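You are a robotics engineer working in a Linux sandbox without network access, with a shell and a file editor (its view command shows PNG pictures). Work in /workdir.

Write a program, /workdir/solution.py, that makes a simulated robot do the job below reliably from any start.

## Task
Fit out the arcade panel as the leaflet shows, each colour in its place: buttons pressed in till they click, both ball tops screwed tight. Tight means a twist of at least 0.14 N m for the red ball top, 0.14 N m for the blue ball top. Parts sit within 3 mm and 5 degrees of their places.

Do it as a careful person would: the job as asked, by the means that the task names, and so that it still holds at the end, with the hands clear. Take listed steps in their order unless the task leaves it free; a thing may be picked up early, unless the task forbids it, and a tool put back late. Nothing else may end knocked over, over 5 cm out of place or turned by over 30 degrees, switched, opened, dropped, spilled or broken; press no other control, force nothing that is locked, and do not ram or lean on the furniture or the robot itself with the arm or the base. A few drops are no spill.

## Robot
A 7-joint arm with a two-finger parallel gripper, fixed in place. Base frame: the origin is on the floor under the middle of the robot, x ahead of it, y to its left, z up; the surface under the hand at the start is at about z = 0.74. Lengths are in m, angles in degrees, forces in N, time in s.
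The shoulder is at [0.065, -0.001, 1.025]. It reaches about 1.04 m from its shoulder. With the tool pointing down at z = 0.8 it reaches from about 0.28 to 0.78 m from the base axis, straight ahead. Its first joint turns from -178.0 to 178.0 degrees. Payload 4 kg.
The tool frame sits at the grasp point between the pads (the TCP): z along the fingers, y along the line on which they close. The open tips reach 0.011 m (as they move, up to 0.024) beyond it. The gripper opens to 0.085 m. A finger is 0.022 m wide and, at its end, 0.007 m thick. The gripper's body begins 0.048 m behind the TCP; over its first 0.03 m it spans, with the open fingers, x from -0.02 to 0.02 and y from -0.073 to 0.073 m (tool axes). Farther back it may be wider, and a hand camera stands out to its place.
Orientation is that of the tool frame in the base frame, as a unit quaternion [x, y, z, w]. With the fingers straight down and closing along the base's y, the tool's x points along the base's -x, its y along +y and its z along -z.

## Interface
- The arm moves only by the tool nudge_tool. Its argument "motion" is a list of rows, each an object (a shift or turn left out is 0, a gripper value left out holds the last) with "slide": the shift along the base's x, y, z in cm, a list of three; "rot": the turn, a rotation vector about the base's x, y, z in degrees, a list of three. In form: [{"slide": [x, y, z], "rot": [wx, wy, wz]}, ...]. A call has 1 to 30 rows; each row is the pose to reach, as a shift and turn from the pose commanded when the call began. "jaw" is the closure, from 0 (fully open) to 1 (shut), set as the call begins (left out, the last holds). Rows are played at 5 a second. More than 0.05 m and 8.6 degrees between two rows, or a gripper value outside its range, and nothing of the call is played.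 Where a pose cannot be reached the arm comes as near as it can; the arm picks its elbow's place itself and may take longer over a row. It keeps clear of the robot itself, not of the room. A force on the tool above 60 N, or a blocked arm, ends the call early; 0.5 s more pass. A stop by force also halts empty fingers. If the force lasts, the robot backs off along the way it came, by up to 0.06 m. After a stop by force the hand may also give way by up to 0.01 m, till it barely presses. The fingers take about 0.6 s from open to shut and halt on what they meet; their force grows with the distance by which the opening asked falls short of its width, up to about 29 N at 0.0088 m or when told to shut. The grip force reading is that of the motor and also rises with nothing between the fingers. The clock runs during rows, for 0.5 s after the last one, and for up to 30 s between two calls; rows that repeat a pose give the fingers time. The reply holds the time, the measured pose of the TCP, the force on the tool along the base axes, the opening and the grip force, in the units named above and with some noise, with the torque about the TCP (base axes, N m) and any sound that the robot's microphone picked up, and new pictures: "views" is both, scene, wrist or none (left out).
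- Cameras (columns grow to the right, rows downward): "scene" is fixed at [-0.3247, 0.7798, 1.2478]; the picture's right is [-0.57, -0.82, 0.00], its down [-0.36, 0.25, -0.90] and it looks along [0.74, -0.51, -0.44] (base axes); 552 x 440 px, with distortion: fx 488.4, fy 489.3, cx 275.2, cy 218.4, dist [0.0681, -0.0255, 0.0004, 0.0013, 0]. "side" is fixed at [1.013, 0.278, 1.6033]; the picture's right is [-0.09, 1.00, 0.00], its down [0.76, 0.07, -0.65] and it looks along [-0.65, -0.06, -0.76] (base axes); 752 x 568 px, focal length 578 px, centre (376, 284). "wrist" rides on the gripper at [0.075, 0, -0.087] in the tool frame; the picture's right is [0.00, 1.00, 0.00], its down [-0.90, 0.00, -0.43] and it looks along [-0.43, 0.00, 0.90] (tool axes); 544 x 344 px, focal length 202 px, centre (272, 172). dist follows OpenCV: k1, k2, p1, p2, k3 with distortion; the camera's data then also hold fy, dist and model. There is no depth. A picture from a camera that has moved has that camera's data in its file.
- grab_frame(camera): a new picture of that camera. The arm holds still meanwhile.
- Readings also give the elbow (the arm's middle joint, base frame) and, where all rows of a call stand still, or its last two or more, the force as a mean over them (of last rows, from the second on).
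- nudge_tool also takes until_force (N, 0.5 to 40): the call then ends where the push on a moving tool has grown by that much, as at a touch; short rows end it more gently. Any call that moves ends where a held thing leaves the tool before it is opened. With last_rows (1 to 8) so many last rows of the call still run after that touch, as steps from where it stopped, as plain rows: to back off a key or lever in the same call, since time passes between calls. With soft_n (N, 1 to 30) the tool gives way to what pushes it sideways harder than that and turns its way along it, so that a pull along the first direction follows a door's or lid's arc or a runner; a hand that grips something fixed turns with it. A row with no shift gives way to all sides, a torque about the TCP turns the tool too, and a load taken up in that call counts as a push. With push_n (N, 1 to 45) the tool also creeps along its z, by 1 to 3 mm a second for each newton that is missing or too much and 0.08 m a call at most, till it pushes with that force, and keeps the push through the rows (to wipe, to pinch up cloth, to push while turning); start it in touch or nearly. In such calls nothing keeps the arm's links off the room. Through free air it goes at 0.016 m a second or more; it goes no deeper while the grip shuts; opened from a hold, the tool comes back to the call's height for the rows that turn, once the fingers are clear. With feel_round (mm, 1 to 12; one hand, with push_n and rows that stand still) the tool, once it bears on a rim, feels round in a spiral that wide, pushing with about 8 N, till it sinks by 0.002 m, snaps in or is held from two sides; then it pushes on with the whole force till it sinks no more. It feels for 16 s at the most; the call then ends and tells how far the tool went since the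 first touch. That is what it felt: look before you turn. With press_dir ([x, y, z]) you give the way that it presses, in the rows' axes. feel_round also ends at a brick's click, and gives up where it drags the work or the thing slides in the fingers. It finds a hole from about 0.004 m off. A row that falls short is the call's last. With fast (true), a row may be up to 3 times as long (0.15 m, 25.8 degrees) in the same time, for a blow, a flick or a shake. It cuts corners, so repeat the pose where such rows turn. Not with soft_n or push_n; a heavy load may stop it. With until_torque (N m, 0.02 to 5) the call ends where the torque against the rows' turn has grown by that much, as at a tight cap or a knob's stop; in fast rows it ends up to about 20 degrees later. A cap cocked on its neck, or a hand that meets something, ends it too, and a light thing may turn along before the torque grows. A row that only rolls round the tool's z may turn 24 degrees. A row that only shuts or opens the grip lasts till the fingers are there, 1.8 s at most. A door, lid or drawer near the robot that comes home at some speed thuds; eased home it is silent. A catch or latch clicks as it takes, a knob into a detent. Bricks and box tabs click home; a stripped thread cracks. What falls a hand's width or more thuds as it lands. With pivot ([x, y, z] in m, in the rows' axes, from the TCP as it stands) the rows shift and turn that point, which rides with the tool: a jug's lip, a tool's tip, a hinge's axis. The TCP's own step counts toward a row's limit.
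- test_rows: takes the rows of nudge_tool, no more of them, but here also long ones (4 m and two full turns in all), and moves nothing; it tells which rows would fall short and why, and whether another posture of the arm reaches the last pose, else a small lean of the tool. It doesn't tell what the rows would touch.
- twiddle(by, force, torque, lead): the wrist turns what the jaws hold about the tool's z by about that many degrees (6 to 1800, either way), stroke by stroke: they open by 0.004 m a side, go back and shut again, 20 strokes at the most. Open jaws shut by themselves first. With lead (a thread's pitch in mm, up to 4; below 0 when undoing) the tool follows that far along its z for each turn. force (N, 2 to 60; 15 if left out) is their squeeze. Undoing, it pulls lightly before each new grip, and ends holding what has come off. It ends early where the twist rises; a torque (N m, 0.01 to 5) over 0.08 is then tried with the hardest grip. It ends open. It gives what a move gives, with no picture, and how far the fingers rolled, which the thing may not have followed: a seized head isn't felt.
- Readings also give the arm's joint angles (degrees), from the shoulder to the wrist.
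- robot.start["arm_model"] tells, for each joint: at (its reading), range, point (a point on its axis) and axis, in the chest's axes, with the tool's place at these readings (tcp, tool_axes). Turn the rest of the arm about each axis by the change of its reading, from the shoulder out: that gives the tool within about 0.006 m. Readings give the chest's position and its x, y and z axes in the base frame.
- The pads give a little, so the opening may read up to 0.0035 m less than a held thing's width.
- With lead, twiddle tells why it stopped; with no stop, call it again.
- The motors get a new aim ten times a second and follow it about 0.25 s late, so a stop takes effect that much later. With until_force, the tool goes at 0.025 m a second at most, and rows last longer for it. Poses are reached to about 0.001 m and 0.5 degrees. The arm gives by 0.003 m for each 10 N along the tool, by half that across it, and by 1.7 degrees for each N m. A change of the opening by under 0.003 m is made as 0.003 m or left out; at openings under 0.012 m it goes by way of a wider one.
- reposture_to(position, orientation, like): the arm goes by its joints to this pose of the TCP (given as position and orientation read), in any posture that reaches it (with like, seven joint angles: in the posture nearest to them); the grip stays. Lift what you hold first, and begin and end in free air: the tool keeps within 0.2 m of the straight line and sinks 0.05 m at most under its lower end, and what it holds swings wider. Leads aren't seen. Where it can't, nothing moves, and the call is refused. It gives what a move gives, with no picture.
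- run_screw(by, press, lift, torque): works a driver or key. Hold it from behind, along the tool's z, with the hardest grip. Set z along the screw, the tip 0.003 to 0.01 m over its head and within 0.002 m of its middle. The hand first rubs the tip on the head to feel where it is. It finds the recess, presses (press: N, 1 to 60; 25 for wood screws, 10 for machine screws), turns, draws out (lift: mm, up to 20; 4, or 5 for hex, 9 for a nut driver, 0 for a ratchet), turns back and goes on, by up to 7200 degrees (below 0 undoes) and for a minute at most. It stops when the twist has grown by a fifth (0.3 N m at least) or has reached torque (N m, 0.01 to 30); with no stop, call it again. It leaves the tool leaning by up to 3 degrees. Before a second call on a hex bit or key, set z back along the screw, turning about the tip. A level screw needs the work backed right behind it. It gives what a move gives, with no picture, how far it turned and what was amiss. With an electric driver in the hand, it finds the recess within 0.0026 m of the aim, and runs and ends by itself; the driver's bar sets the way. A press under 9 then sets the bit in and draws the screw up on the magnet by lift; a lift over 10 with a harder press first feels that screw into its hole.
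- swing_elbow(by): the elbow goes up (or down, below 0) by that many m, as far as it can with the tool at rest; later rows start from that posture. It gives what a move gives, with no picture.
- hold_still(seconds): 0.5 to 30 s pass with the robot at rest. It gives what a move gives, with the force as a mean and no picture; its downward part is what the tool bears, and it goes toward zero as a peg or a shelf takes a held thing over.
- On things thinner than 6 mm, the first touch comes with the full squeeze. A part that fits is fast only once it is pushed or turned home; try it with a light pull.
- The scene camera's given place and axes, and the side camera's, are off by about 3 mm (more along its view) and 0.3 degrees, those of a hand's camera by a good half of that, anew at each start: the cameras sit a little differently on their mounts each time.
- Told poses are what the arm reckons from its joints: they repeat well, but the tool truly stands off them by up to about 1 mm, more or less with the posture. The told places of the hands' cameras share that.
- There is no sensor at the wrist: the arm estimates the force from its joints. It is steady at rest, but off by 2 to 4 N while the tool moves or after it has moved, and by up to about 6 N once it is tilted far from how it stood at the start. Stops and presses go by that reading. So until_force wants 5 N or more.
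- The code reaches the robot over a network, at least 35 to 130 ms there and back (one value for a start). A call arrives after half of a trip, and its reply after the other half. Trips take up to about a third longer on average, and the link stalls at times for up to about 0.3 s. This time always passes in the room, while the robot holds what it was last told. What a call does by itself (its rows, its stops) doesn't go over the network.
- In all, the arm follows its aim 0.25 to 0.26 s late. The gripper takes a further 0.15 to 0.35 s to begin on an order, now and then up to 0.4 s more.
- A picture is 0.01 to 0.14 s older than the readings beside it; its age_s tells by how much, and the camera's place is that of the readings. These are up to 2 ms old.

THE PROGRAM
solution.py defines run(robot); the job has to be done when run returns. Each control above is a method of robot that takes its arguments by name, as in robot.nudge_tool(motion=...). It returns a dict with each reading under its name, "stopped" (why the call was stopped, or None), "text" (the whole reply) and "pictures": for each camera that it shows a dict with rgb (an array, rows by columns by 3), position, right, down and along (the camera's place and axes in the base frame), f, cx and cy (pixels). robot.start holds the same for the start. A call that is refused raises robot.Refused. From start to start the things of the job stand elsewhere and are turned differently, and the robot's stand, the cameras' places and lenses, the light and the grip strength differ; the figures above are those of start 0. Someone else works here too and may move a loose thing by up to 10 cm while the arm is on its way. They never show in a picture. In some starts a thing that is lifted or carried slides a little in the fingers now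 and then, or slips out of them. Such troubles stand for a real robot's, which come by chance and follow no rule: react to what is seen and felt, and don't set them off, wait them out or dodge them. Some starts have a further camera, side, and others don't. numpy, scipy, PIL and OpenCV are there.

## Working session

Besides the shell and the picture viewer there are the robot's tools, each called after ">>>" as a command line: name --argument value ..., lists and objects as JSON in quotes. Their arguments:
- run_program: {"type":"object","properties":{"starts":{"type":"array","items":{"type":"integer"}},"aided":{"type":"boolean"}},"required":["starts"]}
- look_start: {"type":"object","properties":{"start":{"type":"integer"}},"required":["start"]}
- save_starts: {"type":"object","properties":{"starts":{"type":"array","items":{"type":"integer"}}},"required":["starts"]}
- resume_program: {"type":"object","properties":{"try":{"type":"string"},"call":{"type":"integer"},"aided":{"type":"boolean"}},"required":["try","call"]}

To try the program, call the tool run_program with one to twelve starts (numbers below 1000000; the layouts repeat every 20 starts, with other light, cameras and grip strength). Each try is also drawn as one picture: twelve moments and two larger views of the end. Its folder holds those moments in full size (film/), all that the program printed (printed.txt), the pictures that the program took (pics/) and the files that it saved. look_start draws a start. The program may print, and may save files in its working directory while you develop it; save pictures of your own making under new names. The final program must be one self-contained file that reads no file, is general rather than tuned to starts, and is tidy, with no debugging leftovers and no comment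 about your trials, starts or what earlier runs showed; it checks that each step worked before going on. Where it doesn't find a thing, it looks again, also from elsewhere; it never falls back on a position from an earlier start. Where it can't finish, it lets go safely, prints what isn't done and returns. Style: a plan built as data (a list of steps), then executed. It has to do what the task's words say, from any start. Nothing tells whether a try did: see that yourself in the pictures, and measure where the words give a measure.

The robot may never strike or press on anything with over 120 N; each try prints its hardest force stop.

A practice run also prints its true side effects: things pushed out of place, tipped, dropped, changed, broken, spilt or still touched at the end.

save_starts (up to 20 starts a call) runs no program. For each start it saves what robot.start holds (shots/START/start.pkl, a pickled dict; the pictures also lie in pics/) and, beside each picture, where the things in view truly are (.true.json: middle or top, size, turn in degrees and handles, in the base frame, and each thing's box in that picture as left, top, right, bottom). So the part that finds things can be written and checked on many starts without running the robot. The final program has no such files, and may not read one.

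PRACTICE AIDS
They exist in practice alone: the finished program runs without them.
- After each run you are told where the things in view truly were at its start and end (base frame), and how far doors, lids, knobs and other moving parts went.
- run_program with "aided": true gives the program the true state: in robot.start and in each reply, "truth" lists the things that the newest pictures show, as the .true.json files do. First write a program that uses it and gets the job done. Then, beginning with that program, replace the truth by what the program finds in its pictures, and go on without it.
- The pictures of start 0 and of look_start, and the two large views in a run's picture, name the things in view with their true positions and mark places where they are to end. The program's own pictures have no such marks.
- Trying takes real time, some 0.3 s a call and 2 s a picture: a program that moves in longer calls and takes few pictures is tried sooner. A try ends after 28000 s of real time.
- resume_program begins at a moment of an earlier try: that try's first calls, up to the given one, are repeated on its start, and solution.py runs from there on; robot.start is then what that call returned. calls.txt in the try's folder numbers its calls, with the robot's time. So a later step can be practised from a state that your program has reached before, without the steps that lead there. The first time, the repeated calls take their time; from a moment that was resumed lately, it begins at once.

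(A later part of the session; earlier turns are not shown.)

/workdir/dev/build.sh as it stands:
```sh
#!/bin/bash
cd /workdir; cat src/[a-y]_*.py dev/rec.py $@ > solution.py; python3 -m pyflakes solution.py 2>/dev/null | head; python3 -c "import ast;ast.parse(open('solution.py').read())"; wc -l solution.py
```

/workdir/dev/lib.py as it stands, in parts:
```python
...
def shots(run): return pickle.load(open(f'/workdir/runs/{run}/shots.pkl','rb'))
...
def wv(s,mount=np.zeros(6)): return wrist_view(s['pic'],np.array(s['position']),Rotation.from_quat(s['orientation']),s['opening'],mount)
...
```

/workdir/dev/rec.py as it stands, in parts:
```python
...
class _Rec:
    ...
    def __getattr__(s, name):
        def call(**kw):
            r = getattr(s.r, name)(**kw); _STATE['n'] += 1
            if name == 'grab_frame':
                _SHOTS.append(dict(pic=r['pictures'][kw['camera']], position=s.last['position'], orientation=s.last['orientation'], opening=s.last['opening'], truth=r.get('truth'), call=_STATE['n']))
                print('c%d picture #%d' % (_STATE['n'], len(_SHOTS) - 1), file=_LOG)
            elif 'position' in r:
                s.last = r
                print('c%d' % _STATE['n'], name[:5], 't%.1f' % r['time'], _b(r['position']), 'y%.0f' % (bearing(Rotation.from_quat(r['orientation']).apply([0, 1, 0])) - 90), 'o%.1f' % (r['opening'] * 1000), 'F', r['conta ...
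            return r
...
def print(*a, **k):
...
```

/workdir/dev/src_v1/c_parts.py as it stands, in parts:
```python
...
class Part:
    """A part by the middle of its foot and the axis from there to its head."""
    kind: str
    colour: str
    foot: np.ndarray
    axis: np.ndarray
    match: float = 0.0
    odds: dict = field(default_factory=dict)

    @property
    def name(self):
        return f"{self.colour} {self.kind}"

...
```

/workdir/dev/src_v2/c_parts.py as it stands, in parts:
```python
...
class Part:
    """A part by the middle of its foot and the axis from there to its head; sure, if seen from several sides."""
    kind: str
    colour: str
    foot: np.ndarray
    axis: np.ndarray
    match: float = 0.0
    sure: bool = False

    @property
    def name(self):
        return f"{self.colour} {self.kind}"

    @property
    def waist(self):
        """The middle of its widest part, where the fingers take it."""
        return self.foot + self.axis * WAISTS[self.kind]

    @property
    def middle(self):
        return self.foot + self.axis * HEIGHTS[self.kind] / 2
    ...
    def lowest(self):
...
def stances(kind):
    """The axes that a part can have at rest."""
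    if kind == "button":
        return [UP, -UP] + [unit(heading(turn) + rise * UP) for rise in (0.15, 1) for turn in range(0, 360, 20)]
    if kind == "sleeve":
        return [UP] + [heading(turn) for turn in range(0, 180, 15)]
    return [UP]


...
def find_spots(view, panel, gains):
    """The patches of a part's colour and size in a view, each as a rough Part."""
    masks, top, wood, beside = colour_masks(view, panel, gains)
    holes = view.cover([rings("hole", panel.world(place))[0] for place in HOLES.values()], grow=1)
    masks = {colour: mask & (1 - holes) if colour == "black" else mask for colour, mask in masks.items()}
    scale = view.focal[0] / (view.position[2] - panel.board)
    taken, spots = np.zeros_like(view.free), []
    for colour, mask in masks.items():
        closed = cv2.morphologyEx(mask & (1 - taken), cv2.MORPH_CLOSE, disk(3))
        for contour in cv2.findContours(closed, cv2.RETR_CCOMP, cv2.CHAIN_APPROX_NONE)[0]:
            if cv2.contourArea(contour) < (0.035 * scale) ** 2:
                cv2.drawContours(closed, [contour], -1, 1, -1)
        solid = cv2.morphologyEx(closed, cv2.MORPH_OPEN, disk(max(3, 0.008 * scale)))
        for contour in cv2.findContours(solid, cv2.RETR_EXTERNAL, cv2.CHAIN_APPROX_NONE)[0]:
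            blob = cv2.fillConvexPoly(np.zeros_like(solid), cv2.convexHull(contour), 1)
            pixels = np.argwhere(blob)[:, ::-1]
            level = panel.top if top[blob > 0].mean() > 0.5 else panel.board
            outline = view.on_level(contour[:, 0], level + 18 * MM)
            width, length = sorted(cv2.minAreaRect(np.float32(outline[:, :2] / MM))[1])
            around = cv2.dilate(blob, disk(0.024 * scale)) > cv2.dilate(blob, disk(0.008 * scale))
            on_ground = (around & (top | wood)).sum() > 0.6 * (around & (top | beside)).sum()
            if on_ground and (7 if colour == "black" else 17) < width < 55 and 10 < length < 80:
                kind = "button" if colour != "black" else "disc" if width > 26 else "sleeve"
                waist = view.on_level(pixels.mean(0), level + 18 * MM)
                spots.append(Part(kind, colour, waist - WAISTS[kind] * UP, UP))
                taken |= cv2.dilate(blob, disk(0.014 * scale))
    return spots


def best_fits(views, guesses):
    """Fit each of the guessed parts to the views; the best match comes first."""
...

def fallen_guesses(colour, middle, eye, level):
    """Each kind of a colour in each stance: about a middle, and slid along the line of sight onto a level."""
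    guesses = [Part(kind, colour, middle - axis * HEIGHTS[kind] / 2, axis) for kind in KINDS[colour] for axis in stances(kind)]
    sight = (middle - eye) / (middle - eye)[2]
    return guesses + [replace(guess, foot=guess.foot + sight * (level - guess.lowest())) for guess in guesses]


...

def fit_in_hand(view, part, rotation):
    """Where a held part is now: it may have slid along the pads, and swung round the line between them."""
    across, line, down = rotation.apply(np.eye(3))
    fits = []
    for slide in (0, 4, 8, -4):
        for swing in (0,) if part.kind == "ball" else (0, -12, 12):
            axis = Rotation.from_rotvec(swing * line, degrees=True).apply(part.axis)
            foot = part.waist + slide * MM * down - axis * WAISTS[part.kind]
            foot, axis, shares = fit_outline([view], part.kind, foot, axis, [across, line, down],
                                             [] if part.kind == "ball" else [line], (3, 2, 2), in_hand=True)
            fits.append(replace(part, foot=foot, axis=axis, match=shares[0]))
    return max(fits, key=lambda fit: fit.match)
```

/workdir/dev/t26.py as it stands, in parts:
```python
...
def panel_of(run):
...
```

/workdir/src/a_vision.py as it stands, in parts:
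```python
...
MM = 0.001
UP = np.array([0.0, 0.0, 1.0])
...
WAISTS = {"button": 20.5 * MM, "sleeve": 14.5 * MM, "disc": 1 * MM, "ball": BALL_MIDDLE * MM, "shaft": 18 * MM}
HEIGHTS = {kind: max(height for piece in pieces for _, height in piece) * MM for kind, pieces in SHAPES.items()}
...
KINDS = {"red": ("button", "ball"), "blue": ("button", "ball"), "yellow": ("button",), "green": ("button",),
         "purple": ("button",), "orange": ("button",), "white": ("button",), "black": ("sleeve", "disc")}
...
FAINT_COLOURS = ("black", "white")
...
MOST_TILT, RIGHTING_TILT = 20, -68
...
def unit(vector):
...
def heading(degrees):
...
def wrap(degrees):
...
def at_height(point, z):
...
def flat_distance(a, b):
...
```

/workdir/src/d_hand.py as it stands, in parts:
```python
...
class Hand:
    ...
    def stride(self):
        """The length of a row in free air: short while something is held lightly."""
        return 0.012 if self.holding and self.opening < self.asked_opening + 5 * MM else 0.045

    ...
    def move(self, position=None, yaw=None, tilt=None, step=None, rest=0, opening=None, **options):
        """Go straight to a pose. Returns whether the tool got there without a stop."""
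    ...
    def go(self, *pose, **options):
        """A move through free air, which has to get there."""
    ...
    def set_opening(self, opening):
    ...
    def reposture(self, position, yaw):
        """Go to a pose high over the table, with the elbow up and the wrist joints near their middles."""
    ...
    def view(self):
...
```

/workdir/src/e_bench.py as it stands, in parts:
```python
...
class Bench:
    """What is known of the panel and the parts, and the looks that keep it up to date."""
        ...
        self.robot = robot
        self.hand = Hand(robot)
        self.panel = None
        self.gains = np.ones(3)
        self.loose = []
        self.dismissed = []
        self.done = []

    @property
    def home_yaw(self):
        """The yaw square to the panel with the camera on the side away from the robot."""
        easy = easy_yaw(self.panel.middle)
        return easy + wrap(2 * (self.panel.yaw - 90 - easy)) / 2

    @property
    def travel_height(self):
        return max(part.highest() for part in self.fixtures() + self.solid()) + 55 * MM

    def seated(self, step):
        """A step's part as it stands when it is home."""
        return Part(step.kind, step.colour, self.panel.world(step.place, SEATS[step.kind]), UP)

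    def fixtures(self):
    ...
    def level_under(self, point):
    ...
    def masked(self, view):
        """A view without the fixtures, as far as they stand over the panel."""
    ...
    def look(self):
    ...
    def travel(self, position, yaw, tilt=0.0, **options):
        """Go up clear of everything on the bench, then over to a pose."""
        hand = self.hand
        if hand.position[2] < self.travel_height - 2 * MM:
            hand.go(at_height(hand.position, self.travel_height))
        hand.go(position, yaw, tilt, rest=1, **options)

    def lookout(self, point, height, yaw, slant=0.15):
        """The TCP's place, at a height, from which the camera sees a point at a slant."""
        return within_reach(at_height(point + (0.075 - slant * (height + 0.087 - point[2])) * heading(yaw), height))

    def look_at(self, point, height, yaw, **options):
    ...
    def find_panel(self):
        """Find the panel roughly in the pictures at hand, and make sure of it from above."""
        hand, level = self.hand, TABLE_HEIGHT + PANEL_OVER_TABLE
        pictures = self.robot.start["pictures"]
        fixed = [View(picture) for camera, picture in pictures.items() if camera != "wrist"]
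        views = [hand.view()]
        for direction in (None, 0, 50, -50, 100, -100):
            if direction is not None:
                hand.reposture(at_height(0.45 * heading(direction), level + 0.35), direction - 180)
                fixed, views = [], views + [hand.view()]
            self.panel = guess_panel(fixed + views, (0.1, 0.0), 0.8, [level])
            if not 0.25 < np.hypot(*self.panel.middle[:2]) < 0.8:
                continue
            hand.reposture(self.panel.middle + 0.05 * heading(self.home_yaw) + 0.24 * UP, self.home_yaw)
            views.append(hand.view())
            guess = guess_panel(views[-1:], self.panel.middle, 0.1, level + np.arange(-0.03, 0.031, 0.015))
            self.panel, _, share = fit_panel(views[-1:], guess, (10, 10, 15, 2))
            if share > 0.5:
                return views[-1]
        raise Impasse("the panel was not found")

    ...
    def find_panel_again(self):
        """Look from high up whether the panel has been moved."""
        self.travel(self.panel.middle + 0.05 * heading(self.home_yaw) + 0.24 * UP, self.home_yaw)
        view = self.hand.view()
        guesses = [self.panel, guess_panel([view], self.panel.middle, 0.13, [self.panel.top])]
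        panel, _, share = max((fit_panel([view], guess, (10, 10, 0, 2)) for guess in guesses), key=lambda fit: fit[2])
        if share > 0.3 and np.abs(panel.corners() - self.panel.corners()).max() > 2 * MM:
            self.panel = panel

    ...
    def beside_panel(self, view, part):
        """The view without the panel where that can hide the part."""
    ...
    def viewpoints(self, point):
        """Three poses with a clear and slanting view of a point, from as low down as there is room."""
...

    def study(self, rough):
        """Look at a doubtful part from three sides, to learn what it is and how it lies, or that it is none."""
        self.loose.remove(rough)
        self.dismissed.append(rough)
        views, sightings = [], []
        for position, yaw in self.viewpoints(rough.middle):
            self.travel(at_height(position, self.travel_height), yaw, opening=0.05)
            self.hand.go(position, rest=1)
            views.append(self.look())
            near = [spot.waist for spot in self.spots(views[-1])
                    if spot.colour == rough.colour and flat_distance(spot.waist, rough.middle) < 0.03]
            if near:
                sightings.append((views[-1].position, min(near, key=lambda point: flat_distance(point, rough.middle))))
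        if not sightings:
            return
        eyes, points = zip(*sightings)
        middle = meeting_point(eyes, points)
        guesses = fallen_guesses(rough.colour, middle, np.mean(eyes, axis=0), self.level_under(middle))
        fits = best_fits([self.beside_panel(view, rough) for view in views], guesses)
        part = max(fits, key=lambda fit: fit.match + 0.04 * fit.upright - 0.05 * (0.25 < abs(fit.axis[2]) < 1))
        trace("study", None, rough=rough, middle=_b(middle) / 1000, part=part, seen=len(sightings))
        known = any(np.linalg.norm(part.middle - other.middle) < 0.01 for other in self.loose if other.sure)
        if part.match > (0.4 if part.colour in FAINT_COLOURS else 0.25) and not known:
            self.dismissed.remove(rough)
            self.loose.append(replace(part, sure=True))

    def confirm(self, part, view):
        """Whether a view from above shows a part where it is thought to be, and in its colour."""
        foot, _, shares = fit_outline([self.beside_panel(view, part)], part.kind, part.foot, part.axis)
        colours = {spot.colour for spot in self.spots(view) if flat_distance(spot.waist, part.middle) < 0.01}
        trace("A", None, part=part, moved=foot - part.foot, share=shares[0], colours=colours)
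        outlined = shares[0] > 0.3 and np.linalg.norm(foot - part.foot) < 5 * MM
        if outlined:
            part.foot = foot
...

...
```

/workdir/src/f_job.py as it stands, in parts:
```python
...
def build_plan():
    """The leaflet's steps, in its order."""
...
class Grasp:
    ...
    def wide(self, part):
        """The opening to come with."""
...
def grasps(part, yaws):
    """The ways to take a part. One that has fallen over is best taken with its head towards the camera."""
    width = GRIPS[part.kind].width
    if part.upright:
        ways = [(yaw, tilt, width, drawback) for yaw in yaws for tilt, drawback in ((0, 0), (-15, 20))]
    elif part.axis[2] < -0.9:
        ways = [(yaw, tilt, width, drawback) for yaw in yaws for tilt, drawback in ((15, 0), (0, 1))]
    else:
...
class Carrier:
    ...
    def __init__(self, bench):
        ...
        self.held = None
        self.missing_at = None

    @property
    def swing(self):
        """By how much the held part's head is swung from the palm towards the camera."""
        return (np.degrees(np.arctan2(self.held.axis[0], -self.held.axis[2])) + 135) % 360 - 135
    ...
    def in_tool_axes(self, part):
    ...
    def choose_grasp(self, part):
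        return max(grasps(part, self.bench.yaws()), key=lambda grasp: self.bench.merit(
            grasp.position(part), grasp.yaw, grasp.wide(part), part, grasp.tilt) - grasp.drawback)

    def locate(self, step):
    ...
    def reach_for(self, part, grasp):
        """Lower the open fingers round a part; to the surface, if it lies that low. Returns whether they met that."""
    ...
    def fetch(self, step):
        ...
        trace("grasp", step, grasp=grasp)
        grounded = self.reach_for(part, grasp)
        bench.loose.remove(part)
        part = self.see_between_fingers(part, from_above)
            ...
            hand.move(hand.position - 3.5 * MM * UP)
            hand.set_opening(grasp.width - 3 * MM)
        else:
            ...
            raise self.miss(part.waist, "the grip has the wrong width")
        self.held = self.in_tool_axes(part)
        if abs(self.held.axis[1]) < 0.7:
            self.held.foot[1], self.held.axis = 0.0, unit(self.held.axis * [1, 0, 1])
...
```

View /workdir/pics/t27.png

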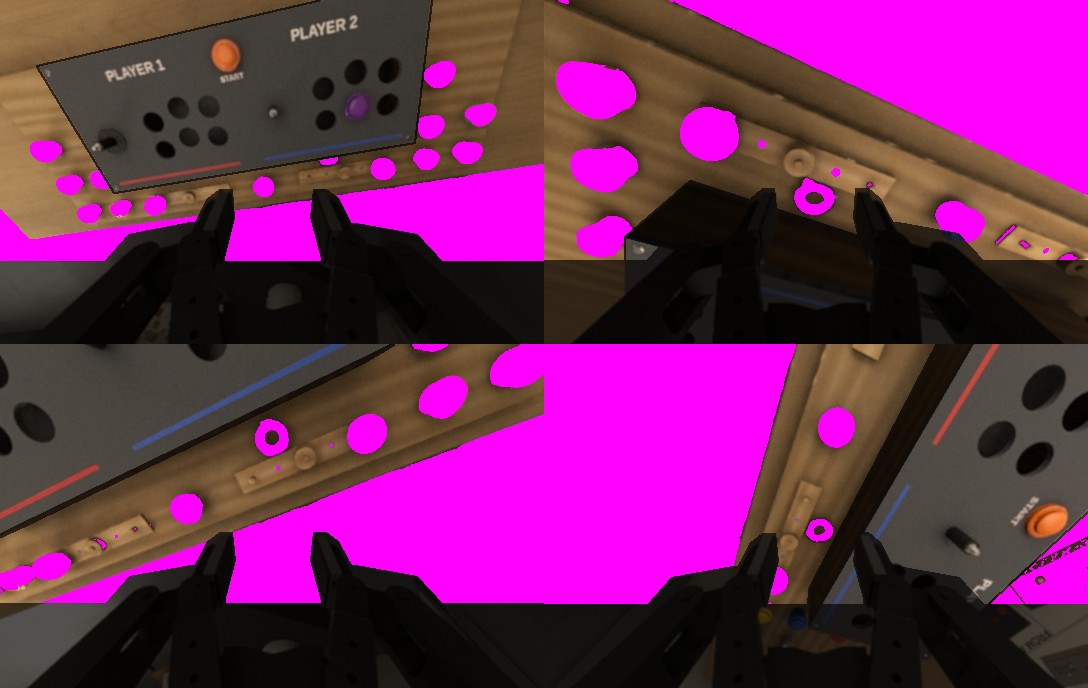

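```bash
cd /workdir; grep -A150 "DROP black disc at player 2" runs/017_start46/log.txt | cut -c1-260 | grep -v picture | head -34; grep -h "out of reach" runs/017*/log.txt | grep -v start43 | grep -o "row [0-9]*: [^;]*" | sed 's/row [0-9]*: //' | sort | uniq -c
```

```text
P DROP black disc at player 2 stick at [128.5  34.5 160.9] ['thud']
c484 nudge t745.6 [ 43.9 145.9 160.5] y-135 o0.0 F [1.4, 1.0, -0.2] Tz -0.07   
P black disc at player 2 stick: the part has slipped
T setback black disc at player 2 stick view=#128
c486 nudge t747.1 [ 44.1 145.7 160.7] y-135 o0.0 F [1.3, 1.0, -0.2] Tz -0.08   
P black disc at player 2 stick: the part has dropped
T setback black disc at player 2 stick view=#129
c488 nudge t748.6 [ 38.4 113.6 269.7] y-146 o50.4 F [0.1, 1.6, -0.1] Tz -0.13 {'jaw': 0.4117647058823529}  
c490 nudge t753.4 [137.1   5.7 161.2] y67 o50.4 F [0.7, 0.1, 0.1] Tz -0.03 {'jaw': 0.4117647058823529}  
c491 nudge t754.6 [138.    5.6  74.7] y67 o50.4 F [-1.4, -0.8, 0.6] Tz 0.0   
c493 nudge t755.8 [137.6   5.7 161.4] y67 o50.4 F [-0.8, 0.7, 1.1] Tz -0.1   
c494 nudge t759.9 [107.1 -18.  160.7] y-158 o50.4 F [-0.4, -0.7, 2.0] Tz -0.08 {'jaw': 0.4117647058823529}  
c495 nudge t760.9 [107.2 -18.  160.5] y-158 o50.4 F [-0.3, -0.7, 2.0] Tz -0.09   
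c497 nudge t765.2 [ 69.4   5.5 160.9] y-23 o50.4 F [-0.1, 0.5, 1.8] Tz -0.06 {'jaw': 0.4117647058823529}  
c498 nudge t766.2 [ 69.4   5.6 161. ] y-23 o50.4 F [-0.2, 0.4, 1.7] Tz -0.06   
T study  rough=<black sleeve [127.7  29.6   3.4] ax[  0   0 100] m0.29 > middle=[128.2  33.6   1.6] part=<black disc [128.   32.9   0.9] ax[  0   0 100] m0.38 > seen=3
c500 nudge t770.7 [ -3.7 124.1 269.3] y-141 o50.4 F [-1.5, -0.7, 2.2] Tz -0.09 {'jaw': 0.4117647058823529}  
c502 nudge t772.5 [ -3.4 264.6 269.3] y-140 o50.4 F [-1.6, 0.1, -0.9] Tz -0.09 {'jaw': 0.4117647058823529}  
c504 nudge t775.1 [ -5.2 -45.9 269.4] y-143 o50.4 F [-0.5, -0.6, 0.6] Tz -0.08 {'jaw': 0.4117647058823529}  
c506 nudge t780.1 [348.9  31.1 165.5] y56 o50.4 F [-0.7, 0.8, 0.3] Tz 0.04 {'jaw': 0.4117647058823529}  
c507 nudge t781.1 [365.7  34.6 160.1] y49 o50.4 F [0.3, 0.8, -0.8] Tz -0.03 {'jaw': 0.4117647058823529}  
c508 nudge t782.3 [364.7  34.6  73.7] y48 o50.4 F [-1.3, -0.6, 1.1] Tz -0.06   
c510 nudge t783.6 [365.4  35.2 161.6] y48 o50.4 F [-0.3, 0.3, 1.2] Tz -0.07   
c511 nudge t787.8 [381.   79.6 160.9] y-176 o50.4 F [0.8, -0.6, -1.1] Tz -0.09 {'jaw': 0.4117647058823529}  
c512 nudge t788.9 [380.8  80.   74.9] y-176 o50.4 F [0.2, -0.6, 0.6] Tz -0.05   
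c514 nudge t790.0 [379.7  79.9 160.4] y-177 o50.4 F [0.4, 1.2, -0.1] Tz -0.08   
c515 nudge t794.2 [337.7  59.3 160.6] y-41 o50.4 F [-0.2, 0.0, 0.1] Tz -0.05 {'jaw': 0.4117647058823529}  
c516 nudge t795.4 [337.9  59.3  74.5] y-42 o50.4 F [-1.2, -0.5, -0.6] Tz -0.02   
c518 nudge t796.7 [338.1  59.3 161.3] y-41 o50.4 F [1.8, -1.0, 0.3] Tz -0.06   
c519 nudge t801.5 [-197.9  115.8  160.6] y-204 o50.4 F [-1.5, 1.8, 0.9] Tz -0.14 {'jaw': 0.4117647058823529}  
c520 nudge t803.3 [-326.6  128.8  160.7] y-243 o50.4 F [-0.9, -0.3, 0.6] Tz -0.12 {'jaw': 0.4117647058823529}  
c521 nudge t804.5 [-326.   129.3   74.8] y-242 o50.4 F [-0.7, -0.1, 0.4] Tz -0.02   
c523 nudge t805.6 [-325.1  129.1  160.7] y-243 o50.4 F [1.9, 0.7, 0.1] Tz -0.03   
c524 nudge t809.8 [-362.3  160.4  159.9] y-107 o50.4 F [0.8, 1.2, 0.8] Tz -0.12 {'jaw': 0.4117647058823529}  
     66 joint 6, 7 at its end (1 is at the shoulder)
     42 joint 7 at its end (1 is at the shoulder)
```

```bash
cd /workdir; python3 - <<'E'
def sub(path, old, new):
    s=open(path).read(); assert s.count(old)==1,(path,old,s.count(old)); open(path,'w').write(s.replace(old,new))
A,C,D,E,F='src/a_vision.py','src/c_parts.py','src/d_hand.py','src/e_bench.py','src/f_job.py'
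sub(C,'''    """A part by the middle of its foot and the axis from there to its head; sure, if seen from several sides."""''',
'''    """A part by the middle of its foot and the axis from there to its head.

    It is sure once it has been seen from several sides; till then, sight is the direction in which it was seen.
    """''')
sub(C,'''    sure: bool = False

    @property
    def name(self):
        return f"{self.colour} {self.kind}"
''','''    sure: bool = False
    sight: tuple = (0.0, 0.0, -1.0)
''')
sub('dev/rec.py',"x.name","x.colour + ' ' + x.kind")
sub('dev/rec.py',"'Tz', r['wrist_torque'][2],","'Tz', r['wrist_torque'][2], 'j3 %.0f' % r['joint angles'][2],")
sub(C,'''    return [UP]

''','''    if kind == "disc":
        return [UP] + [unit(UP + 0.17 * heading(turn)) for turn in range(0, 360, 60)]
    return [UP]

''')
sub(C,"spots.append(Part(kind, colour, waist - WAISTS[kind] * UP, UP))","spots.append(Part(kind, colour, waist - WAISTS[kind] * UP, UP, sight=tuple(unit(waist - view.position))))")
s=open(C).read()
a=s.index("def fallen_guesses"); b=s.index("def fit_in_hand")
s=s[:a]+'''def guesses_for(spots, level):
    """What spots of one part, seen from different sides, may be: each kind of their colour in each stance.

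    The guesses are set where the lines of sight meet, and also where those lines bring them onto the level.
    """
    def posed(middle, axes):
        return [Part(kind, spots[0].colour, middle - axis * HEIGHTS[kind] / 2, axis)
                for kind in KINDS[spots[0].colour] for axis in axes(kind)]

    def grounded(guesses, sight):
        return [replace(guess, foot=guess.foot + np.divide(sight, sight[2]) * (level - guess.lowest())) for guess in guesses]

    across = [np.eye(3) * 1.001 - np.outer(spot.sight, spot.sight) for spot in spots]
    meeting = np.linalg.solve(sum(across), sum(weight @ spot.waist for weight, spot in zip(across, spots)))
    guesses = posed(meeting, stances)
    guesses += grounded(guesses, np.mean([spot.sight for spot in spots], axis=0))
    return guesses + [guess for spot in spots for guess in grounded(posed(spot.waist, lambda kind: [UP]), spot.sight)]


'''+s[b:]
open(C,'w').write(s)
s=open(E).read()
a=s.index("    def study(self, rough):"); b=s.index("    def confirm(self")
s=s[:a]+'''    def study(self, rough):
        """Look at a doubtful part from three sides, to learn what it is and how it lies, or that it is none."""
        others = [part for part in self.loose if part is not rough]
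        if not rough.sure:
            self.loose = others
            self.dismissed.append(rough)
        views, spots = [], [rough]
        for position, yaw in self.viewpoints(rough.middle):
            self.travel(at_height(position, self.travel_height), yaw, opening=0.05)
            self.hand.go(position, rest=1)
            views.append(self.look())
            near = sorted((spot for spot in self.spots(views[-1]) if spot.colour == rough.colour),
                          key=lambda spot: flat_distance(spot.waist, rough.middle))
            spots += [spot for spot in near[:1] if flat_distance(spot.waist, rough.middle) < 0.03]
        if not views:
            return
        guesses = guesses_for(spots[1:] if len(spots) > 2 else spots, self.level_under(rough.middle))
        fits = best_fits([self.beside_panel(view, rough) for view in views], guesses)
        part = max(fits, key=lambda fit: fit.match + 0.04 * fit.upright - 0.05 * (0.25 < abs(fit.axis[2]) < 1))
        trace("study", None, rough=rough, part=part, seen=len(spots) - 1)
        known = any(np.linalg.norm(part.middle - other.middle) < 0.01 for other in others if other.sure)
        doubts = (part.colour in FAINT_COLOURS) + (len(spots) < 3)
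        if part.match > 0.25 + 0.08 * doubts and not known:
            self.loose = others + [replace(part, sure=True)]

'''+s[b:]
open(E,'w').write(s)
sub(E,'''            hand.go(at_height(hand.position, self.travel_height))
        hand.go(position, yaw, tilt, rest=1, **options)
''','''            hand.go(at_height(hand.position, self.travel_height))
        if hand.contorted and abs(tilt) <= MOST_TILT:
            hand.move(self.overview, tilt=0.0)
            hand.reposture(self.overview, self.home_yaw)
            hand.go(at_height(position, self.overview[2]), yaw, tilt)
        hand.go(position, yaw, tilt, rest=1, **options)
''')
sub(E,'''    @property
    def travel_height(self):''','''    @property
    def overview(self):
        """The TCP's place for a view of the whole panel."""
        return self.panel.middle + 0.05 * heading(self.home_yaw) + 0.24 * UP

    @property
    def travel_height(self):''')
sub(E,"hand.reposture(self.panel.middle + 0.05 * heading(self.home_yaw) + 0.24 * UP, self.home_yaw)","hand.reposture(self.overview, self.home_yaw)")
sub(E,"self.travel(self.panel.middle + 0.05 * heading(self.home_yaw) + 0.24 * UP, self.home_yaw)","self.travel(self.overview, self.home_yaw)")
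sub(D,'''    @property
    def rotation(self):''','''    @property
    def contorted(self):
        """Whether the elbow has swung so far out that the wrist lacks its usual range."""
        return abs(self.reading["joint angles"][2]) > 35

    @property
    def rotation(self):''')
sub(F,'''    if part.upright:
        ways = [(yaw, tilt, width, drawback) for yaw in yaws for tilt, drawback in ((0, 0), (-15, 20))]
''','''    if part.axis[2] > 0.9:
        ways = [(yaw, tilt, width, drawback + 30 * abs(part.axis @ heading(yaw + 90)))
                for yaw in yaws for tilt, drawback in ((0, 0), (-15, 20))]
''')
sub(F,'''        self.missing_at = None

    @property
    def swing''','''        self.missing_at = None
        self.vain_yaws = []

    @property
    def swing''')
sub(F,'''        return max(grasps(part, self.bench.yaws()), key=lambda grasp: self.bench.merit(
            grasp.position(part), grasp.yaw, grasp.wide(part), part, grasp.tilt) - grasp.drawback)
''','''        """The grasp with the most room; one that was tried in vain counts for less."""
        def worth(grasp):
            failures = sum(abs(wrap(2 * (grasp.yaw - yaw))) < 50 for yaw in self.vain_yaws)
            merit = self.bench.merit(grasp.position(part), grasp.yaw, grasp.wide(part), part, grasp.tilt)
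            return merit - grasp.drawback - 1.5 * MM * failures

        return max(grasps(part, self.bench.yaws()), key=worth)
''')
sub(F,'''        grounded = self.reach_for(part, grasp)
''','''        self.vain_yaws.append(grasp.yaw)
        grounded = self.reach_for(part, grasp)
''')
sub(F,"        self.held = self.in_tool_axes(part)\n","        self.held, self.vain_yaws = self.in_tool_axes(part), []\n")
sub(F,"hand.set_opening(grasp.width - 3 * MM)","hand.set_opening(grasp.width - 4 * MM)")
sub(D,"self.opening < self.asked_opening + 5 * MM","self.opening < self.asked_opening + 6 * MM")
E
cat > dev/t28.py <<'E'
import sys; sys.path.insert(0,'/workdir/dev')
from t26 import *
import time
def trace(*a,**k): pass
for run,ids,colour,at in (('017_start46',(131,132,133),'black',B(.128,.033,.761)),('017_start45',(124,125,126),'black',B(-.182,.115,.828))):
    p,mount,g=panel_of(run)
    b=Bench.__new__(Bench); b.panel=p; b.gains=g; b.loose=[]; b.done=[s for s in build_plan()[13:15]]
    views=[b.masked(wv(shots(run)[i],mount)) for i in ids]
    r0=[s for s in b.spots(b.masked(wv(shots(run)[ids[0]-1],mount))) if s.colour==colour and flat_distance(s.waist,at)<.03]
    spots=r0+[s for v in views for s in b.spots(v) if s.colour==colour and flat_distance(s.waist,at)<.03]
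    t=time.time()
    fits=best_fits([b.beside_panel(v,spots[0]) for v in views],guesses_for(spots[1:] if len(spots)>2 else spots,b.level_under(at)))
    print(len(spots),time.time()-t,[(f.kind,(toB(f.foot)*1000).round(1),f.axis.round(2),round(f.match,2)) for f in fits[:3]])
E
python3 dev/t28.py; grep -n "\.name\|fallen_guesses\|meeting_point" src/*
```

```text
4 1.0167236328125 [('disc', array([128.1,  32.9, 759.8]), array([0.12, 0.07, 0.99]), np.float64(0.58)), ('disc', array([128. ,  32.9, 759.8]), array([0.11, 0.07, 0.99]), np.float64(0.57)), ('disc', array([127.8,  32.9, 759.9]), array([0.09, 0.11, 0.99]), np.float64(0.55))]
3 0.7127068042755127 [('disc', array([-182. ,  116.1,  828.4]), array([0., 0., 1.]), np.float64(0.5)), ('sleeve', array([-166.3,  126.8,  833.7]), array([-0.85,  0.51,  0.11]), np.float64(0.3)), ('disc', array([-180.8,  117.8,  829.1]), array([-0.25,  0.02,  0.97]), np.float64(0.29))]
```

```bash
cd /workdir; dev/build.sh dev/x2.py
```

```text
1621 solution.py
```

>>> run_program --starts '[47,48,49,50]' --aided true

```text
start 47: the program ran to its end; ended at 2504 s after 1398 calls; force stops 0; side effects: none; picture: runs/018_start47/film.png
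truly, at the start (base frame, m): shaft sleeve middle [0.275, 0.316, 0.778], turned 45.0 degrees; dust disc middle [0.228, 0.362, 0.774], turned 45.0 degrees; shaft sleeve middle [0.401, 0.19, 0.778], turned 45.0 degrees; dust disc middle [0.447, 0.143, 0.774], turned 45.0 degrees; red arcade button middle [0.65, 0.141, 0.771], turned 45.0 degrees; yellow arcade button middle [0.551, 0.042, 0.771], turned 45.0 degrees; green arcade button middle [0.601, -0.007, 0.771], turned 45.0 degrees; blue arcade button middle [0.338, 0.253, 0.771], turned 45.0 degrees; white arcade button middle [0.65, 0.042, 0.771], turned 45.0 degrees; purple arcade button middle [0.077, 0.516, 0.771], turned 45.0 degrees; green arcade button middle [0.176, 0.615, 0.771], turned 45.0 degrees; white arcade button middle [0.176, 0.516, 0.771], turned 45.0 degrees; red arcade button middle [0.127, 0.565, 0.771], turned 45.0 degrees; yellow arcade button middle [0.127, 0.466, 0.771], turned 45.0 degrees; purple arcade button middle [0.7, 0.092, 0.771], turned 45.0 degrees; blue arcade button middle [0.601, 0.092, 0.771], turned 45.0 degrees
truly, at the end (base frame, m): shaft sleeve middle [0.303, 0.493, 0.842], turned 163.0 degrees; dust disc middle [0.301, 0.494, 0.854], turned 58.0 degrees; shaft sleeve middle [0.472, 0.323, 0.842], turned 138.0 degrees; dust disc middle [0.472, 0.322, 0.828], turned -160.0 degrees; red arcade button middle [0.678, 0.13, 0.771], turned 36.0 degrees; yellow arcade button middle [0.551, 0.042, 0.771], turned 45.0 degrees; green arcade button middle [0.601, -0.007, 0.771], turned 45.0 degrees; blue arcade button middle [0.332, 0.424, 0.823], turned 11.0 degrees; white arcade button middle [0.65, 0.042, 0.771], turned 45.0 degrees; purple arcade button middle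 [0.077, 0.516, 0.771], turned 45.0 degrees; green arcade button middle [0.176, 0.615, 0.771], turned 45.0 degrees; white arcade button middle [0.176, 0.516, 0.771], turned 45.0 degrees; red arcade button middle [0.595, 0.229, 0.823], turned 47.0 degrees; yellow arcade button middle [0.127, 0.466, 0.771], turned 45.0 degrees; purple arcade button middle [0.7, 0.092, 0.771], turned 45.0 degrees; blue arcade button middle [0.601, 0.092, 0.771], turned 45.0 degrees
DROP blue button at player 1 front 1 at [-71.4  65.8 160.9] []
blue button at player 1 front 1: the part has slipped
blue button at player 1 front 1: the part has dropped
blue button at player 1 front 1: the part has to be stood up first
blue button at player 1 front 1: the part is not between the fingers
blue button at player 1 front 1: the part has to be stood up first
blue button at player 1 front 1: the part lies askew in the fingers
blue button at player 1 front 1: the part has to be stood up first
blue button at player 1 front 1: the part has to be stood up first
DROP red button at player 2 back 3 at [254.1 151.1 160.9] ['snap']
red button at player 2 back 3: the part has slipped
red button at player 2 back 3: the part has dropped
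DROP black sleeve at player 1 stick at [-127.4   52.1  160.9] ['snap']
black sleeve at player 1 stick: the part has slipped
black sleeve at player 1 stick: the part has dropped
black sleeve at player 1 stick: the part has to be stood up first
DROP black sleeve at player 2 stick at [ 75.1  45.6 160.9] ['thud']
black sleeve at player 2 stick: the part has slipped
black sleeve at player 2 stick: the part has dropped
black sleeve at player 2 stick: the grip has the wrong width
black sleeve at player 2 stick: the part has to be stood up first
DROP black disc at player 1 stick at [-173.9   70.3  160.9] ['thud']
black disc at player 1 stick: the part has slipped
black disc at player 1 stick: the part has dropped
black disc at player 1 stick: a move ended early (stopped in row 3: the held thing left the tool)
black disc at player 1 stick: the part has dropped
black disc at player 1 stick: a move ended early (stopped in row 3: the held thing left the tool)
black disc at player 1 stick: the part has dropped
black disc at player 1 stick: a move ended early (stopped in row 3: the held thing left the tool)
black disc at player 1 stick: the part has dropped
black disc at player 1 stick: a move ended early (stopped in row 3: the held thing left the tool)
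black disc at player 1 stick: the part has dropped
black disc at player 1 stick: a move ended early (stopped in row 3: the held thing left the tool)
black disc at player 1 stick: the part has dropped
IMPASSE the black disc at player 1 stick could not be fitted
DROP black disc at player 2 stick at [119.8  45.1 160.9] ['thud']
black disc at player 2 stick: the part has slipped
black disc at player 2 stick: the part has dropped
wall 2508 cpu 180

start 48: the program ran to its end; ended at 1504 s after 855 calls; force stops 3, the hardest at 60 N; side effects: none; picture: runs/018_start48/film.png
truly, at the start (base frame, m): shaft sleeve middle [0.275, 0.316, 0.778], turned 45.0 degrees; dust disc middle [0.228, 0.362, 0.774], turned 45.0 degrees; shaft sleeve middle [0.401, 0.19, 0.778], turned 45.0 degrees; dust disc middle [0.447, 0.143, 0.774], turned 45.0 degrees; red arcade button middle [0.65, 0.141, 0.771], turned 45.0 degrees; yellow arcade button middle [0.551, 0.042, 0.771], turned 45.0 degrees; green arcade button middle [0.601, -0.008, 0.771], turned 45.0 degrees; blue arcade button middle [0.338, 0.253, 0.771], turned 45.0 degrees; white arcade button middle [0.65, 0.042, 0.771], turned 45.0 degrees; purple arcade button middle [0.078, 0.516, 0.771], turned 45.0 degrees; green arcade button middle [0.177, 0.615, 0.771], turned 45.0 degrees; white arcade button middle [0.177, 0.516, 0.771], turned 45.0 degrees; red arcade button middle [0.127, 0.565, 0.771], turned 45.0 degrees; yellow arcade button middle [0.127, 0.466, 0.771], turned 45.0 degrees; purple arcade button middle [0.7, 0.091, 0.771], turned 45.0 degrees; blue arcade button middle [0.601, 0.091, 0.771], turned 45.0 degrees
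truly, at the end (base frame, m): shaft sleeve middle [0.302, 0.493, 0.842], turned -68.0 degrees; dust disc middle [0.301, 0.494, 0.828], turned 45.0 degrees; shaft sleeve middle [0.471, 0.323, 0.842], turned 44.0 degrees; dust disc middle [0.471, 0.324, 0.828], turned 45.0 degrees; red arcade button middle [0.571, 0.117, 0.773], turned 164.0 degrees; yellow arcade button middle [0.551, 0.042, 0.771], turned 45.0 degrees; green arcade button middle [0.601, -0.008, 0.771], turned 45.0 degrees; blue arcade button middle [0.332, 0.424, 0.823], turned 44.0 degrees; white arcade button middle [0.65, 0.042, 0.771], turned 45.0 degrees; purple arcade button middle [0.078, 0.516, 0.771], turned 45.0 degrees; green arcade button middle [0.177, 0.615, 0.771], turned 45.0 degrees; white arcade button middle [0.177, 0.516, 0.771], turned 45.0 degrees; red arcade button middle [0.127, 0.565, 0.771], turned 45.0 degrees; yellow arcade button middle [0.127, 0.466, 0.771], turned 45.0 degrees; purple arcade button middle [0.7, 0.091, 0.771], turned 45.0 degrees; blue arcade button middle [0.601, 0.087, 0.771], turned 48.0 degrees
DROP blue button at player 1 front 1 at [-24.   22.  161.1] ['thud']
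blue button at player 1 front 1: the part has slipped
blue button at player 1 front 1: the part has dropped
DROP red button at player 2 back 3 at [289.  144.5 161.1] ['thud']
red button at player 2 back 3: the part has slipped
red button at player 2 back 3: the part has dropped
red button at player 2 back 3: a move ended early (stopped in row 4: the force on the tool passed its limit at 60 N (the readings are from after the stop))
red button at player 2 back 3: the fingers met something on the way down
red button at player 2 back 3: the fingers met something on the way down
red button at player 2 back 3: a move ended early (stopped in row 4: the force on the tool passed its limit at 60 N (the readings are from after the stop))
red button at player 2 back 3: the fingers met something on the way down
red button at player 2 back 3: the fingers met something on the way down
red button at player 2 back 3: the fingers met something on the way down
red button at player 2 back 3: a move ended early (stopped in row 4: the force on the tool passed its limit at 60 N (the readings are from after the stop))
red button at player 2 back 3: the fingers met something on the way down
red button at player 2 back 3: the fingers met something on the way down
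IMPASSE the red button at player 2 back 3 could not be fitted
DROP black sleeve at player 1 stick at [-177.8  120.9  161.1] ['thud']
black sleeve at player 1 stick: the part has slipped
black sleeve at player 1 stick: the part has dropped
black sleeve at player 1 stick: the part has to be stood up first
DROP black sleeve at player 2 stick at [ 51.2 123.3 161.1] ['thud']
black sleeve at player 2 stick: the part has slipped
black sleeve at player 2 stick: the part has dropped
DROP black disc at player 1 stick at [-178.9   85.4  161.1] ['thud']
black disc at player 1 stick: the part has slipped
black disc at player 1 stick: the part has dropped
DROP black disc at player 2 stick at [128.   35.3 161.1] ['thud']
black disc at player 2 stick: the part has slipped
black disc at player 2 stick: the part has dropped
black disc at player 2 stick: a move ended early (stopped in row 3: the held thing left the tool)
black disc at player 2 stick: the part has dropped
wall 1531 cpu 122

start 49: the program ran to its end; ended at 1032 s after 609 calls; force stops 0; side effects: stick sleeve a on the floor; picture: runs/018_start49/film.png
truly, at the start (base frame, m): shaft sleeve middle [0.275, 0.316, 0.778], turned 45.0 degrees; dust disc middle [0.228, 0.362, 0.774], turned 45.0 degrees; shaft sleeve middle [0.401, 0.19, 0.778], turned 45.0 degrees; dust disc middle [0.447, 0.143, 0.774], turned 45.0 degrees; red arcade button middle [0.65, 0.141, 0.771], turned 45.0 degrees; yellow arcade button middle [0.551, 0.042, 0.771], turned 45.0 degrees; green arcade button middle [0.601, -0.008, 0.771], turned 45.0 degrees; blue arcade button middle [0.338, 0.253, 0.771], turned 45.0 degrees; white arcade button middle [0.65, 0.042, 0.771], turned 45.0 degrees; purple arcade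 button middle [0.078, 0.516, 0.771], turned 45.0 degrees; green arcade button middle [0.177, 0.615, 0.771], turned 45.0 degrees; white arcade button middle [0.177, 0.516, 0.771], turned 45.0 degrees; red arcade button middle [0.127, 0.565, 0.771], turned 45.0 degrees; yellow arcade button middle [0.127, 0.466, 0.771], turned 45.0 degrees; purple arcade button middle [0.7, 0.091, 0.771], turned 45.0 degrees; blue arcade button middle [0.601, 0.091, 0.771], turned 45.0 degrees
truly, at the end (base frame, m): shaft sleeve middle [0.112, 0.277, 0.007], turned 20.0 degrees; dust disc middle [0.302, 0.493, 0.828], turned 18.0 degrees; shaft sleeve middle [0.302, 0.493, 0.842], turned 48.0 degrees; dust disc middle [0.472, 0.324, 0.828], turned -135.0 degrees; red arcade button middle [0.65, 0.141, 0.771], turned 45.0 degrees; yellow arcade button middle [0.551, 0.042, 0.771], turned 45.0 degrees; green arcade button middle [0.601, -0.008, 0.771], turned 45.0 degrees; blue arcade button middle [0.332, 0.424, 0.823], turned 4.0 degrees; white arcade button middle [0.57, 0.263, 0.823], turned 44.0 degrees; purple arcade button middle [0.078, 0.516, 0.771], turned 45.0 degrees; green arcade button middle [0.177, 0.615, 0.771], turned 45.0 degrees; white arcade button middle [0.177, 0.516, 0.771], turned 45.0 degrees; red arcade button middle [0.127, 0.565, 0.771], turned 45.0 degrees; yellow arcade button middle [0.127, 0.466, 0.771], turned 45.0 degrees; purple arcade button middle [0.7, 0.091, 0.771], turned 45.0 degrees; blue arcade button middle [0.601, 0.091, 0.771], turned 45.0 degrees
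DROP blue button at player 1 front 1 at [-95.4  89.2 161.1] []
blue button at player 1 front 1: the part has slipped
blue button at player 1 front 1: the part has dropped
blue button at player 1 front 1: the part has to be stood up first
blue button at player 1 front 1: the part has to be stood up first
DROP white button at player 2 back 2 at [222.7 140.4 161.1] ['snap']
white button at player 2 back 2: the part has slipped
white button at player 2 back 2: the part has dropped
black sleeve at player 1 stick: the part is no longer where it was
DROP black sleeve at player 1 stick at [-97.7 -30.5 159.3] ['thud']
black sleeve at player 1 stick: the part has to be stood up first
black sleeve at player 1 stick: the part has dropped
black sleeve at player 2 stick: a move ended early (out of reach)
black sleeve at player 2 stick: the grip has the wrong width
IMPASSE no black sleeve is to be seen
DROP black disc at player 1 stick at [-154.6   -0.   125.5] ['thud']
black disc at player 1 stick: the part has slipped
black disc at player 1 stick: the part has dropped
DROP black disc at player 2 stick at [115.1  53.3 161.1] ['thud']
black disc at player 2 stick: the part has slipped
black disc at player 2 stick: the part has dropped
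wall 1084 cpu 85

start 50: the program ran to its end; ended at 944 s after 560 calls; force stops 0; side effects: none; picture: runs/018_start50/film.png
truly, at the start (base frame, m): shaft sleeve middle [0.275, 0.316, 0.778], turned 45.0 degrees; dust disc middle [0.228, 0.362, 0.774], turned 45.0 degrees; shaft sleeve middle [0.401, 0.19, 0.778], turned 45.0 degrees; dust disc middle [0.447, 0.143, 0.774], turned 45.0 degrees; red arcade button middle [0.65, 0.141, 0.771], turned 45.0 degrees; yellow arcade button middle [0.551, 0.042, 0.771], turned 45.0 degrees; green arcade button middle [0.601, -0.008, 0.771], turned 45.0 degrees; blue arcade button middle [0.338, 0.253, 0.771], turned 45.0 degrees; white arcade button middle [0.65, 0.042, 0.771], turned 45.0 degrees; purple arcade button middle [0.078, 0.516, 0.771], turned 45.0 degrees; green arcade button middle [0.177, 0.615, 0.771], turned 45.0 degrees; white arcade button middle [0.177, 0.516, 0.771], turned 45.0 degrees; red arcade button middle [0.127, 0.565, 0.771], turned 45.0 degrees; yellow arcade button middle [0.127, 0.466, 0.771], turned 45.0 degrees; purple arcade button middle [0.7, 0.091, 0.771], turned 45.0 degrees; blue arcade button middle [0.601, 0.091, 0.771], turned 45.0 degrees
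truly, at the end (base frame, m): shaft sleeve middle [0.302, 0.493, 0.842], turned 74.0 degrees; dust disc middle [0.302, 0.494, 0.828], turned 44.0 degrees; shaft sleeve middle [0.472, 0.324, 0.842], turned 46.0 degrees; dust disc middle [0.473, 0.324, 0.828], turned 0.0 degrees; red arcade button middle [0.65, 0.141, 0.771], turned 45.0 degrees; yellow arcade button middle [0.502, 0.254, 0.823], turned 34.0 degrees; green arcade button middle [0.601, -0.008, 0.771], turned 45.0 degrees; blue arcade button middle [0.565, 0.199, 0.823], turned 45.0 degrees; white arcade button middle [0.651, 0.035, 0.771], turned 40.0 degrees; purple arcade button middle [0.078, 0.516, 0.771], turned 45.0 degrees; green arcade button middle [0.177, 0.615, 0.771], turned 45.0 degrees; white arcade button middle [0.177, 0.516, 0.771], turned 45.0 degrees; red arcade button middle [0.127, 0.565, 0.771], turned 45.0 degrees; yellow arcade button middle [0.127, 0.466, 0.771], turned 45.0 degrees; purple arcade button middle [0.7, 0.092, 0.771], turned 45.0 degrees; blue arcade button middle [0.751, 0.002, 0.754], turned 19.0 degrees
DROP yellow button at player 2 front 1 at [300.1   1.1 105.9] []
yellow button at player 2 front 1: the part has slipped
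yellow button at player 2 front 1: the part has dropped
DROP blue button at player 2 front 3 at [255.5  94.2 160.8] ['snap']
blue button at player 2 front 3: the part has slipped
blue button at player 2 front 3: the part has dropped
DROP black sleeve at player 1 stick at [-177.   121.4  160.8] ['snap']
black sleeve at player 1 stick: the part has slipped
black sleeve at player 1 stick: the part has dropped
black sleeve at player 1 stick: the part has to be stood up first
black sleeve at player 1 stick: the part has to be stood up first
DROP black sleeve at player 2 stick at [ 60.5  95.7 160.8] ['snap']
black sleeve at player 2 stick: the part has slipped
black sleeve at player 2 stick: the part has dropped
DROP black disc at player 1 stick at [-175.6   77.4  160.8] ['snap']
black disc at player 1 stick: the part has slipped
black disc at player 1 stick: the part has dropped
DROP black disc at player 2 stick at [155.8  -0.4  77.2] ['snap']
black disc at player 2 stick: the part has slipped
black disc at player 2 stick: the part has dropped
wall 969 cpu 75
```

```bash
cd /workdir; f=runs/018_start48/log.txt; n=$(grep -n "DROP red" $f | cut -d: -f1); sed -n "$((n+18)),$((n+75))p" $f | grep -v "picture\|T setback" | grep -E "^(T|P)|force|ended" -B1 | cut -c1-240
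```

```text
c106 nudge t172.7 [313.5  78.5 161.4] y-33 o49.6 F [-0.1, -0.9, 0.2] Tz 0.08 j3 -23   
T study  rough=<red button [262.6  68.5  -2.4] ax[  0   0 100] m0.62 > part=<red button [268.4  58.1  14.8] ax[19 97 13] m0.70 > seen=3
c108 nudge t179.2 [280.1  40.8 161.6] y-101 o49.9 F [-0.2, -0.9, -0.5] Tz 0.03 j3 -7 {'jaw': 0.4117647058823529}  
T A  part=<red button [268.4  58.1  14.8] ax[19 97 13] m0.70 sure> moved=[ 0.1 -0.1  0. ] share=0.7695 colours={'red'}
T grasp red button at player 2 back 3 grasp=Grasp(yaw=-101.30735847744904, tilt=0, shift=0.005, width=0.034, drawback=0.0022500000000000003)
c110 nudge t180.6 [260.4  70.8 161.6] y-101 o49.6 F [-0.5, -0.9, 0.0] Tz -0.01 j3 -8 {'jaw': 0.4117647058823529}  
c111 nudge t181.8 [261.   71.1  90.6] y-101 o49.9 F [-0.8, -0.9, 2.7] Tz 0.1 j3 -7  stopped in row 4: the force on the tool passed its limit at 60 N (the readings are from after the stop); the c {'stops so far': '1, the hardest at 60 N', 's
P red button at player 2 back 3: a move ended early (stopped in row 4: the force on the tool passed its limit at 60 N (the readings are from after the stop))
--
c114 nudge t183.9 [279.2  41.1 161.2] y-101 o49.6 F [-0.3, -1.5, 0.5] Tz 0.02 j3 -8 {'jaw': 0.4117647058823529}  {'stops so far': '1, the hardest at 60 N'}
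T A  part=<red button [268.6  58.1  14.8] ax[19 97 13] m0.70 sure> moved=[-0. -0.  0.] share=0.7630 colours={'red'}
T grasp red button at player 2 back 3 grasp=Grasp(yaw=-101.30735847744904, tilt=0, shift=0.005, width=0.034, drawback=0.0022500000000000003)
--
c117 nudge t186.8 [253.8  68.8  78.1] y-101 o59.2 F [-11.4, -0.6, 25.6] Tz 0.23 j3 -9   {'stops so far': '1, the hardest at 60 N'}
T A  part=<red button [268.6  58.1  14.8] ax[19 97 13] m0.70 sure> moved=[0.7 1.8 0. ] share=0.6444 colours={'red'}
c119 nudge t187.9 [262.3  71.1  66. ] y-101 o51.8 F [0.7, -3.3, 4.1] Tz 0.07 j3 -8 {'until_force': 6} stopped in row 2: the force on the tool changed by as much as was asked; the commanded pose now lies on the ro {'stops so far': '1, the ha
P red button at player 2 back 3: the fingers met something on the way down
--
c136 nudge t220.7 [312.4  79.3 160.8] y-33 o49.9 F [-1.2, -0.3, -0.6] Tz 0.11 j3 -24   {'stops so far': '1, the hardest at 60 N'}
T study  rough=<red button [262.   68.5  -2.4] ax[  0   0 100] m0.40 > part=<red button [268.2  58.2  15.2] ax[19 97 13] m0.69 > seen=3
c138 nudge t226.6 [279.4  41.9 160.8] y-101 o49.9 F [-0.4, -0.3, -1.0] Tz 0.09 j3 -6 {'jaw': 0.4117647058823529}  {'stops so far': '1, the hardest at 60 N'}
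T A  part=<red button [268.2  58.2  15.2] ax[19 97 13] m0.69 sure> moved=[ 0.  -0.4  0. ] share=0.7794 colours={'red'}
T grasp red button at player 2 back 3 grasp=Grasp(yaw=-101.09200537026271, tilt=0, shift=0.005, width=0.034, drawback=0.0022500000000000003)
--
c141 nudge t229.5 [254.6  69.   77.8] y-100 o59.2 F [-10.0, 2.2, 10.7] Tz 0.21 j3 -7   {'stops so far': '1, the hardest at 60 N'}
T A  part=<red button [268.5  58.   15.2] ax[19 97 13] m0.69 sure> moved=[1.4 1.6 0. ] share=0.5514 colours={'red'}
c143 nudge t230.6 [263.6  71.1  65.9] y-101 o54.7 F [0.3, -2.0, 4.5] Tz 0.11 j3 -6 {'until_force': 6} stopped in row 2: the force on the tool changed by as much as was asked; the commanded pose now lies on the ro {'stops so far': '1, the ha
```

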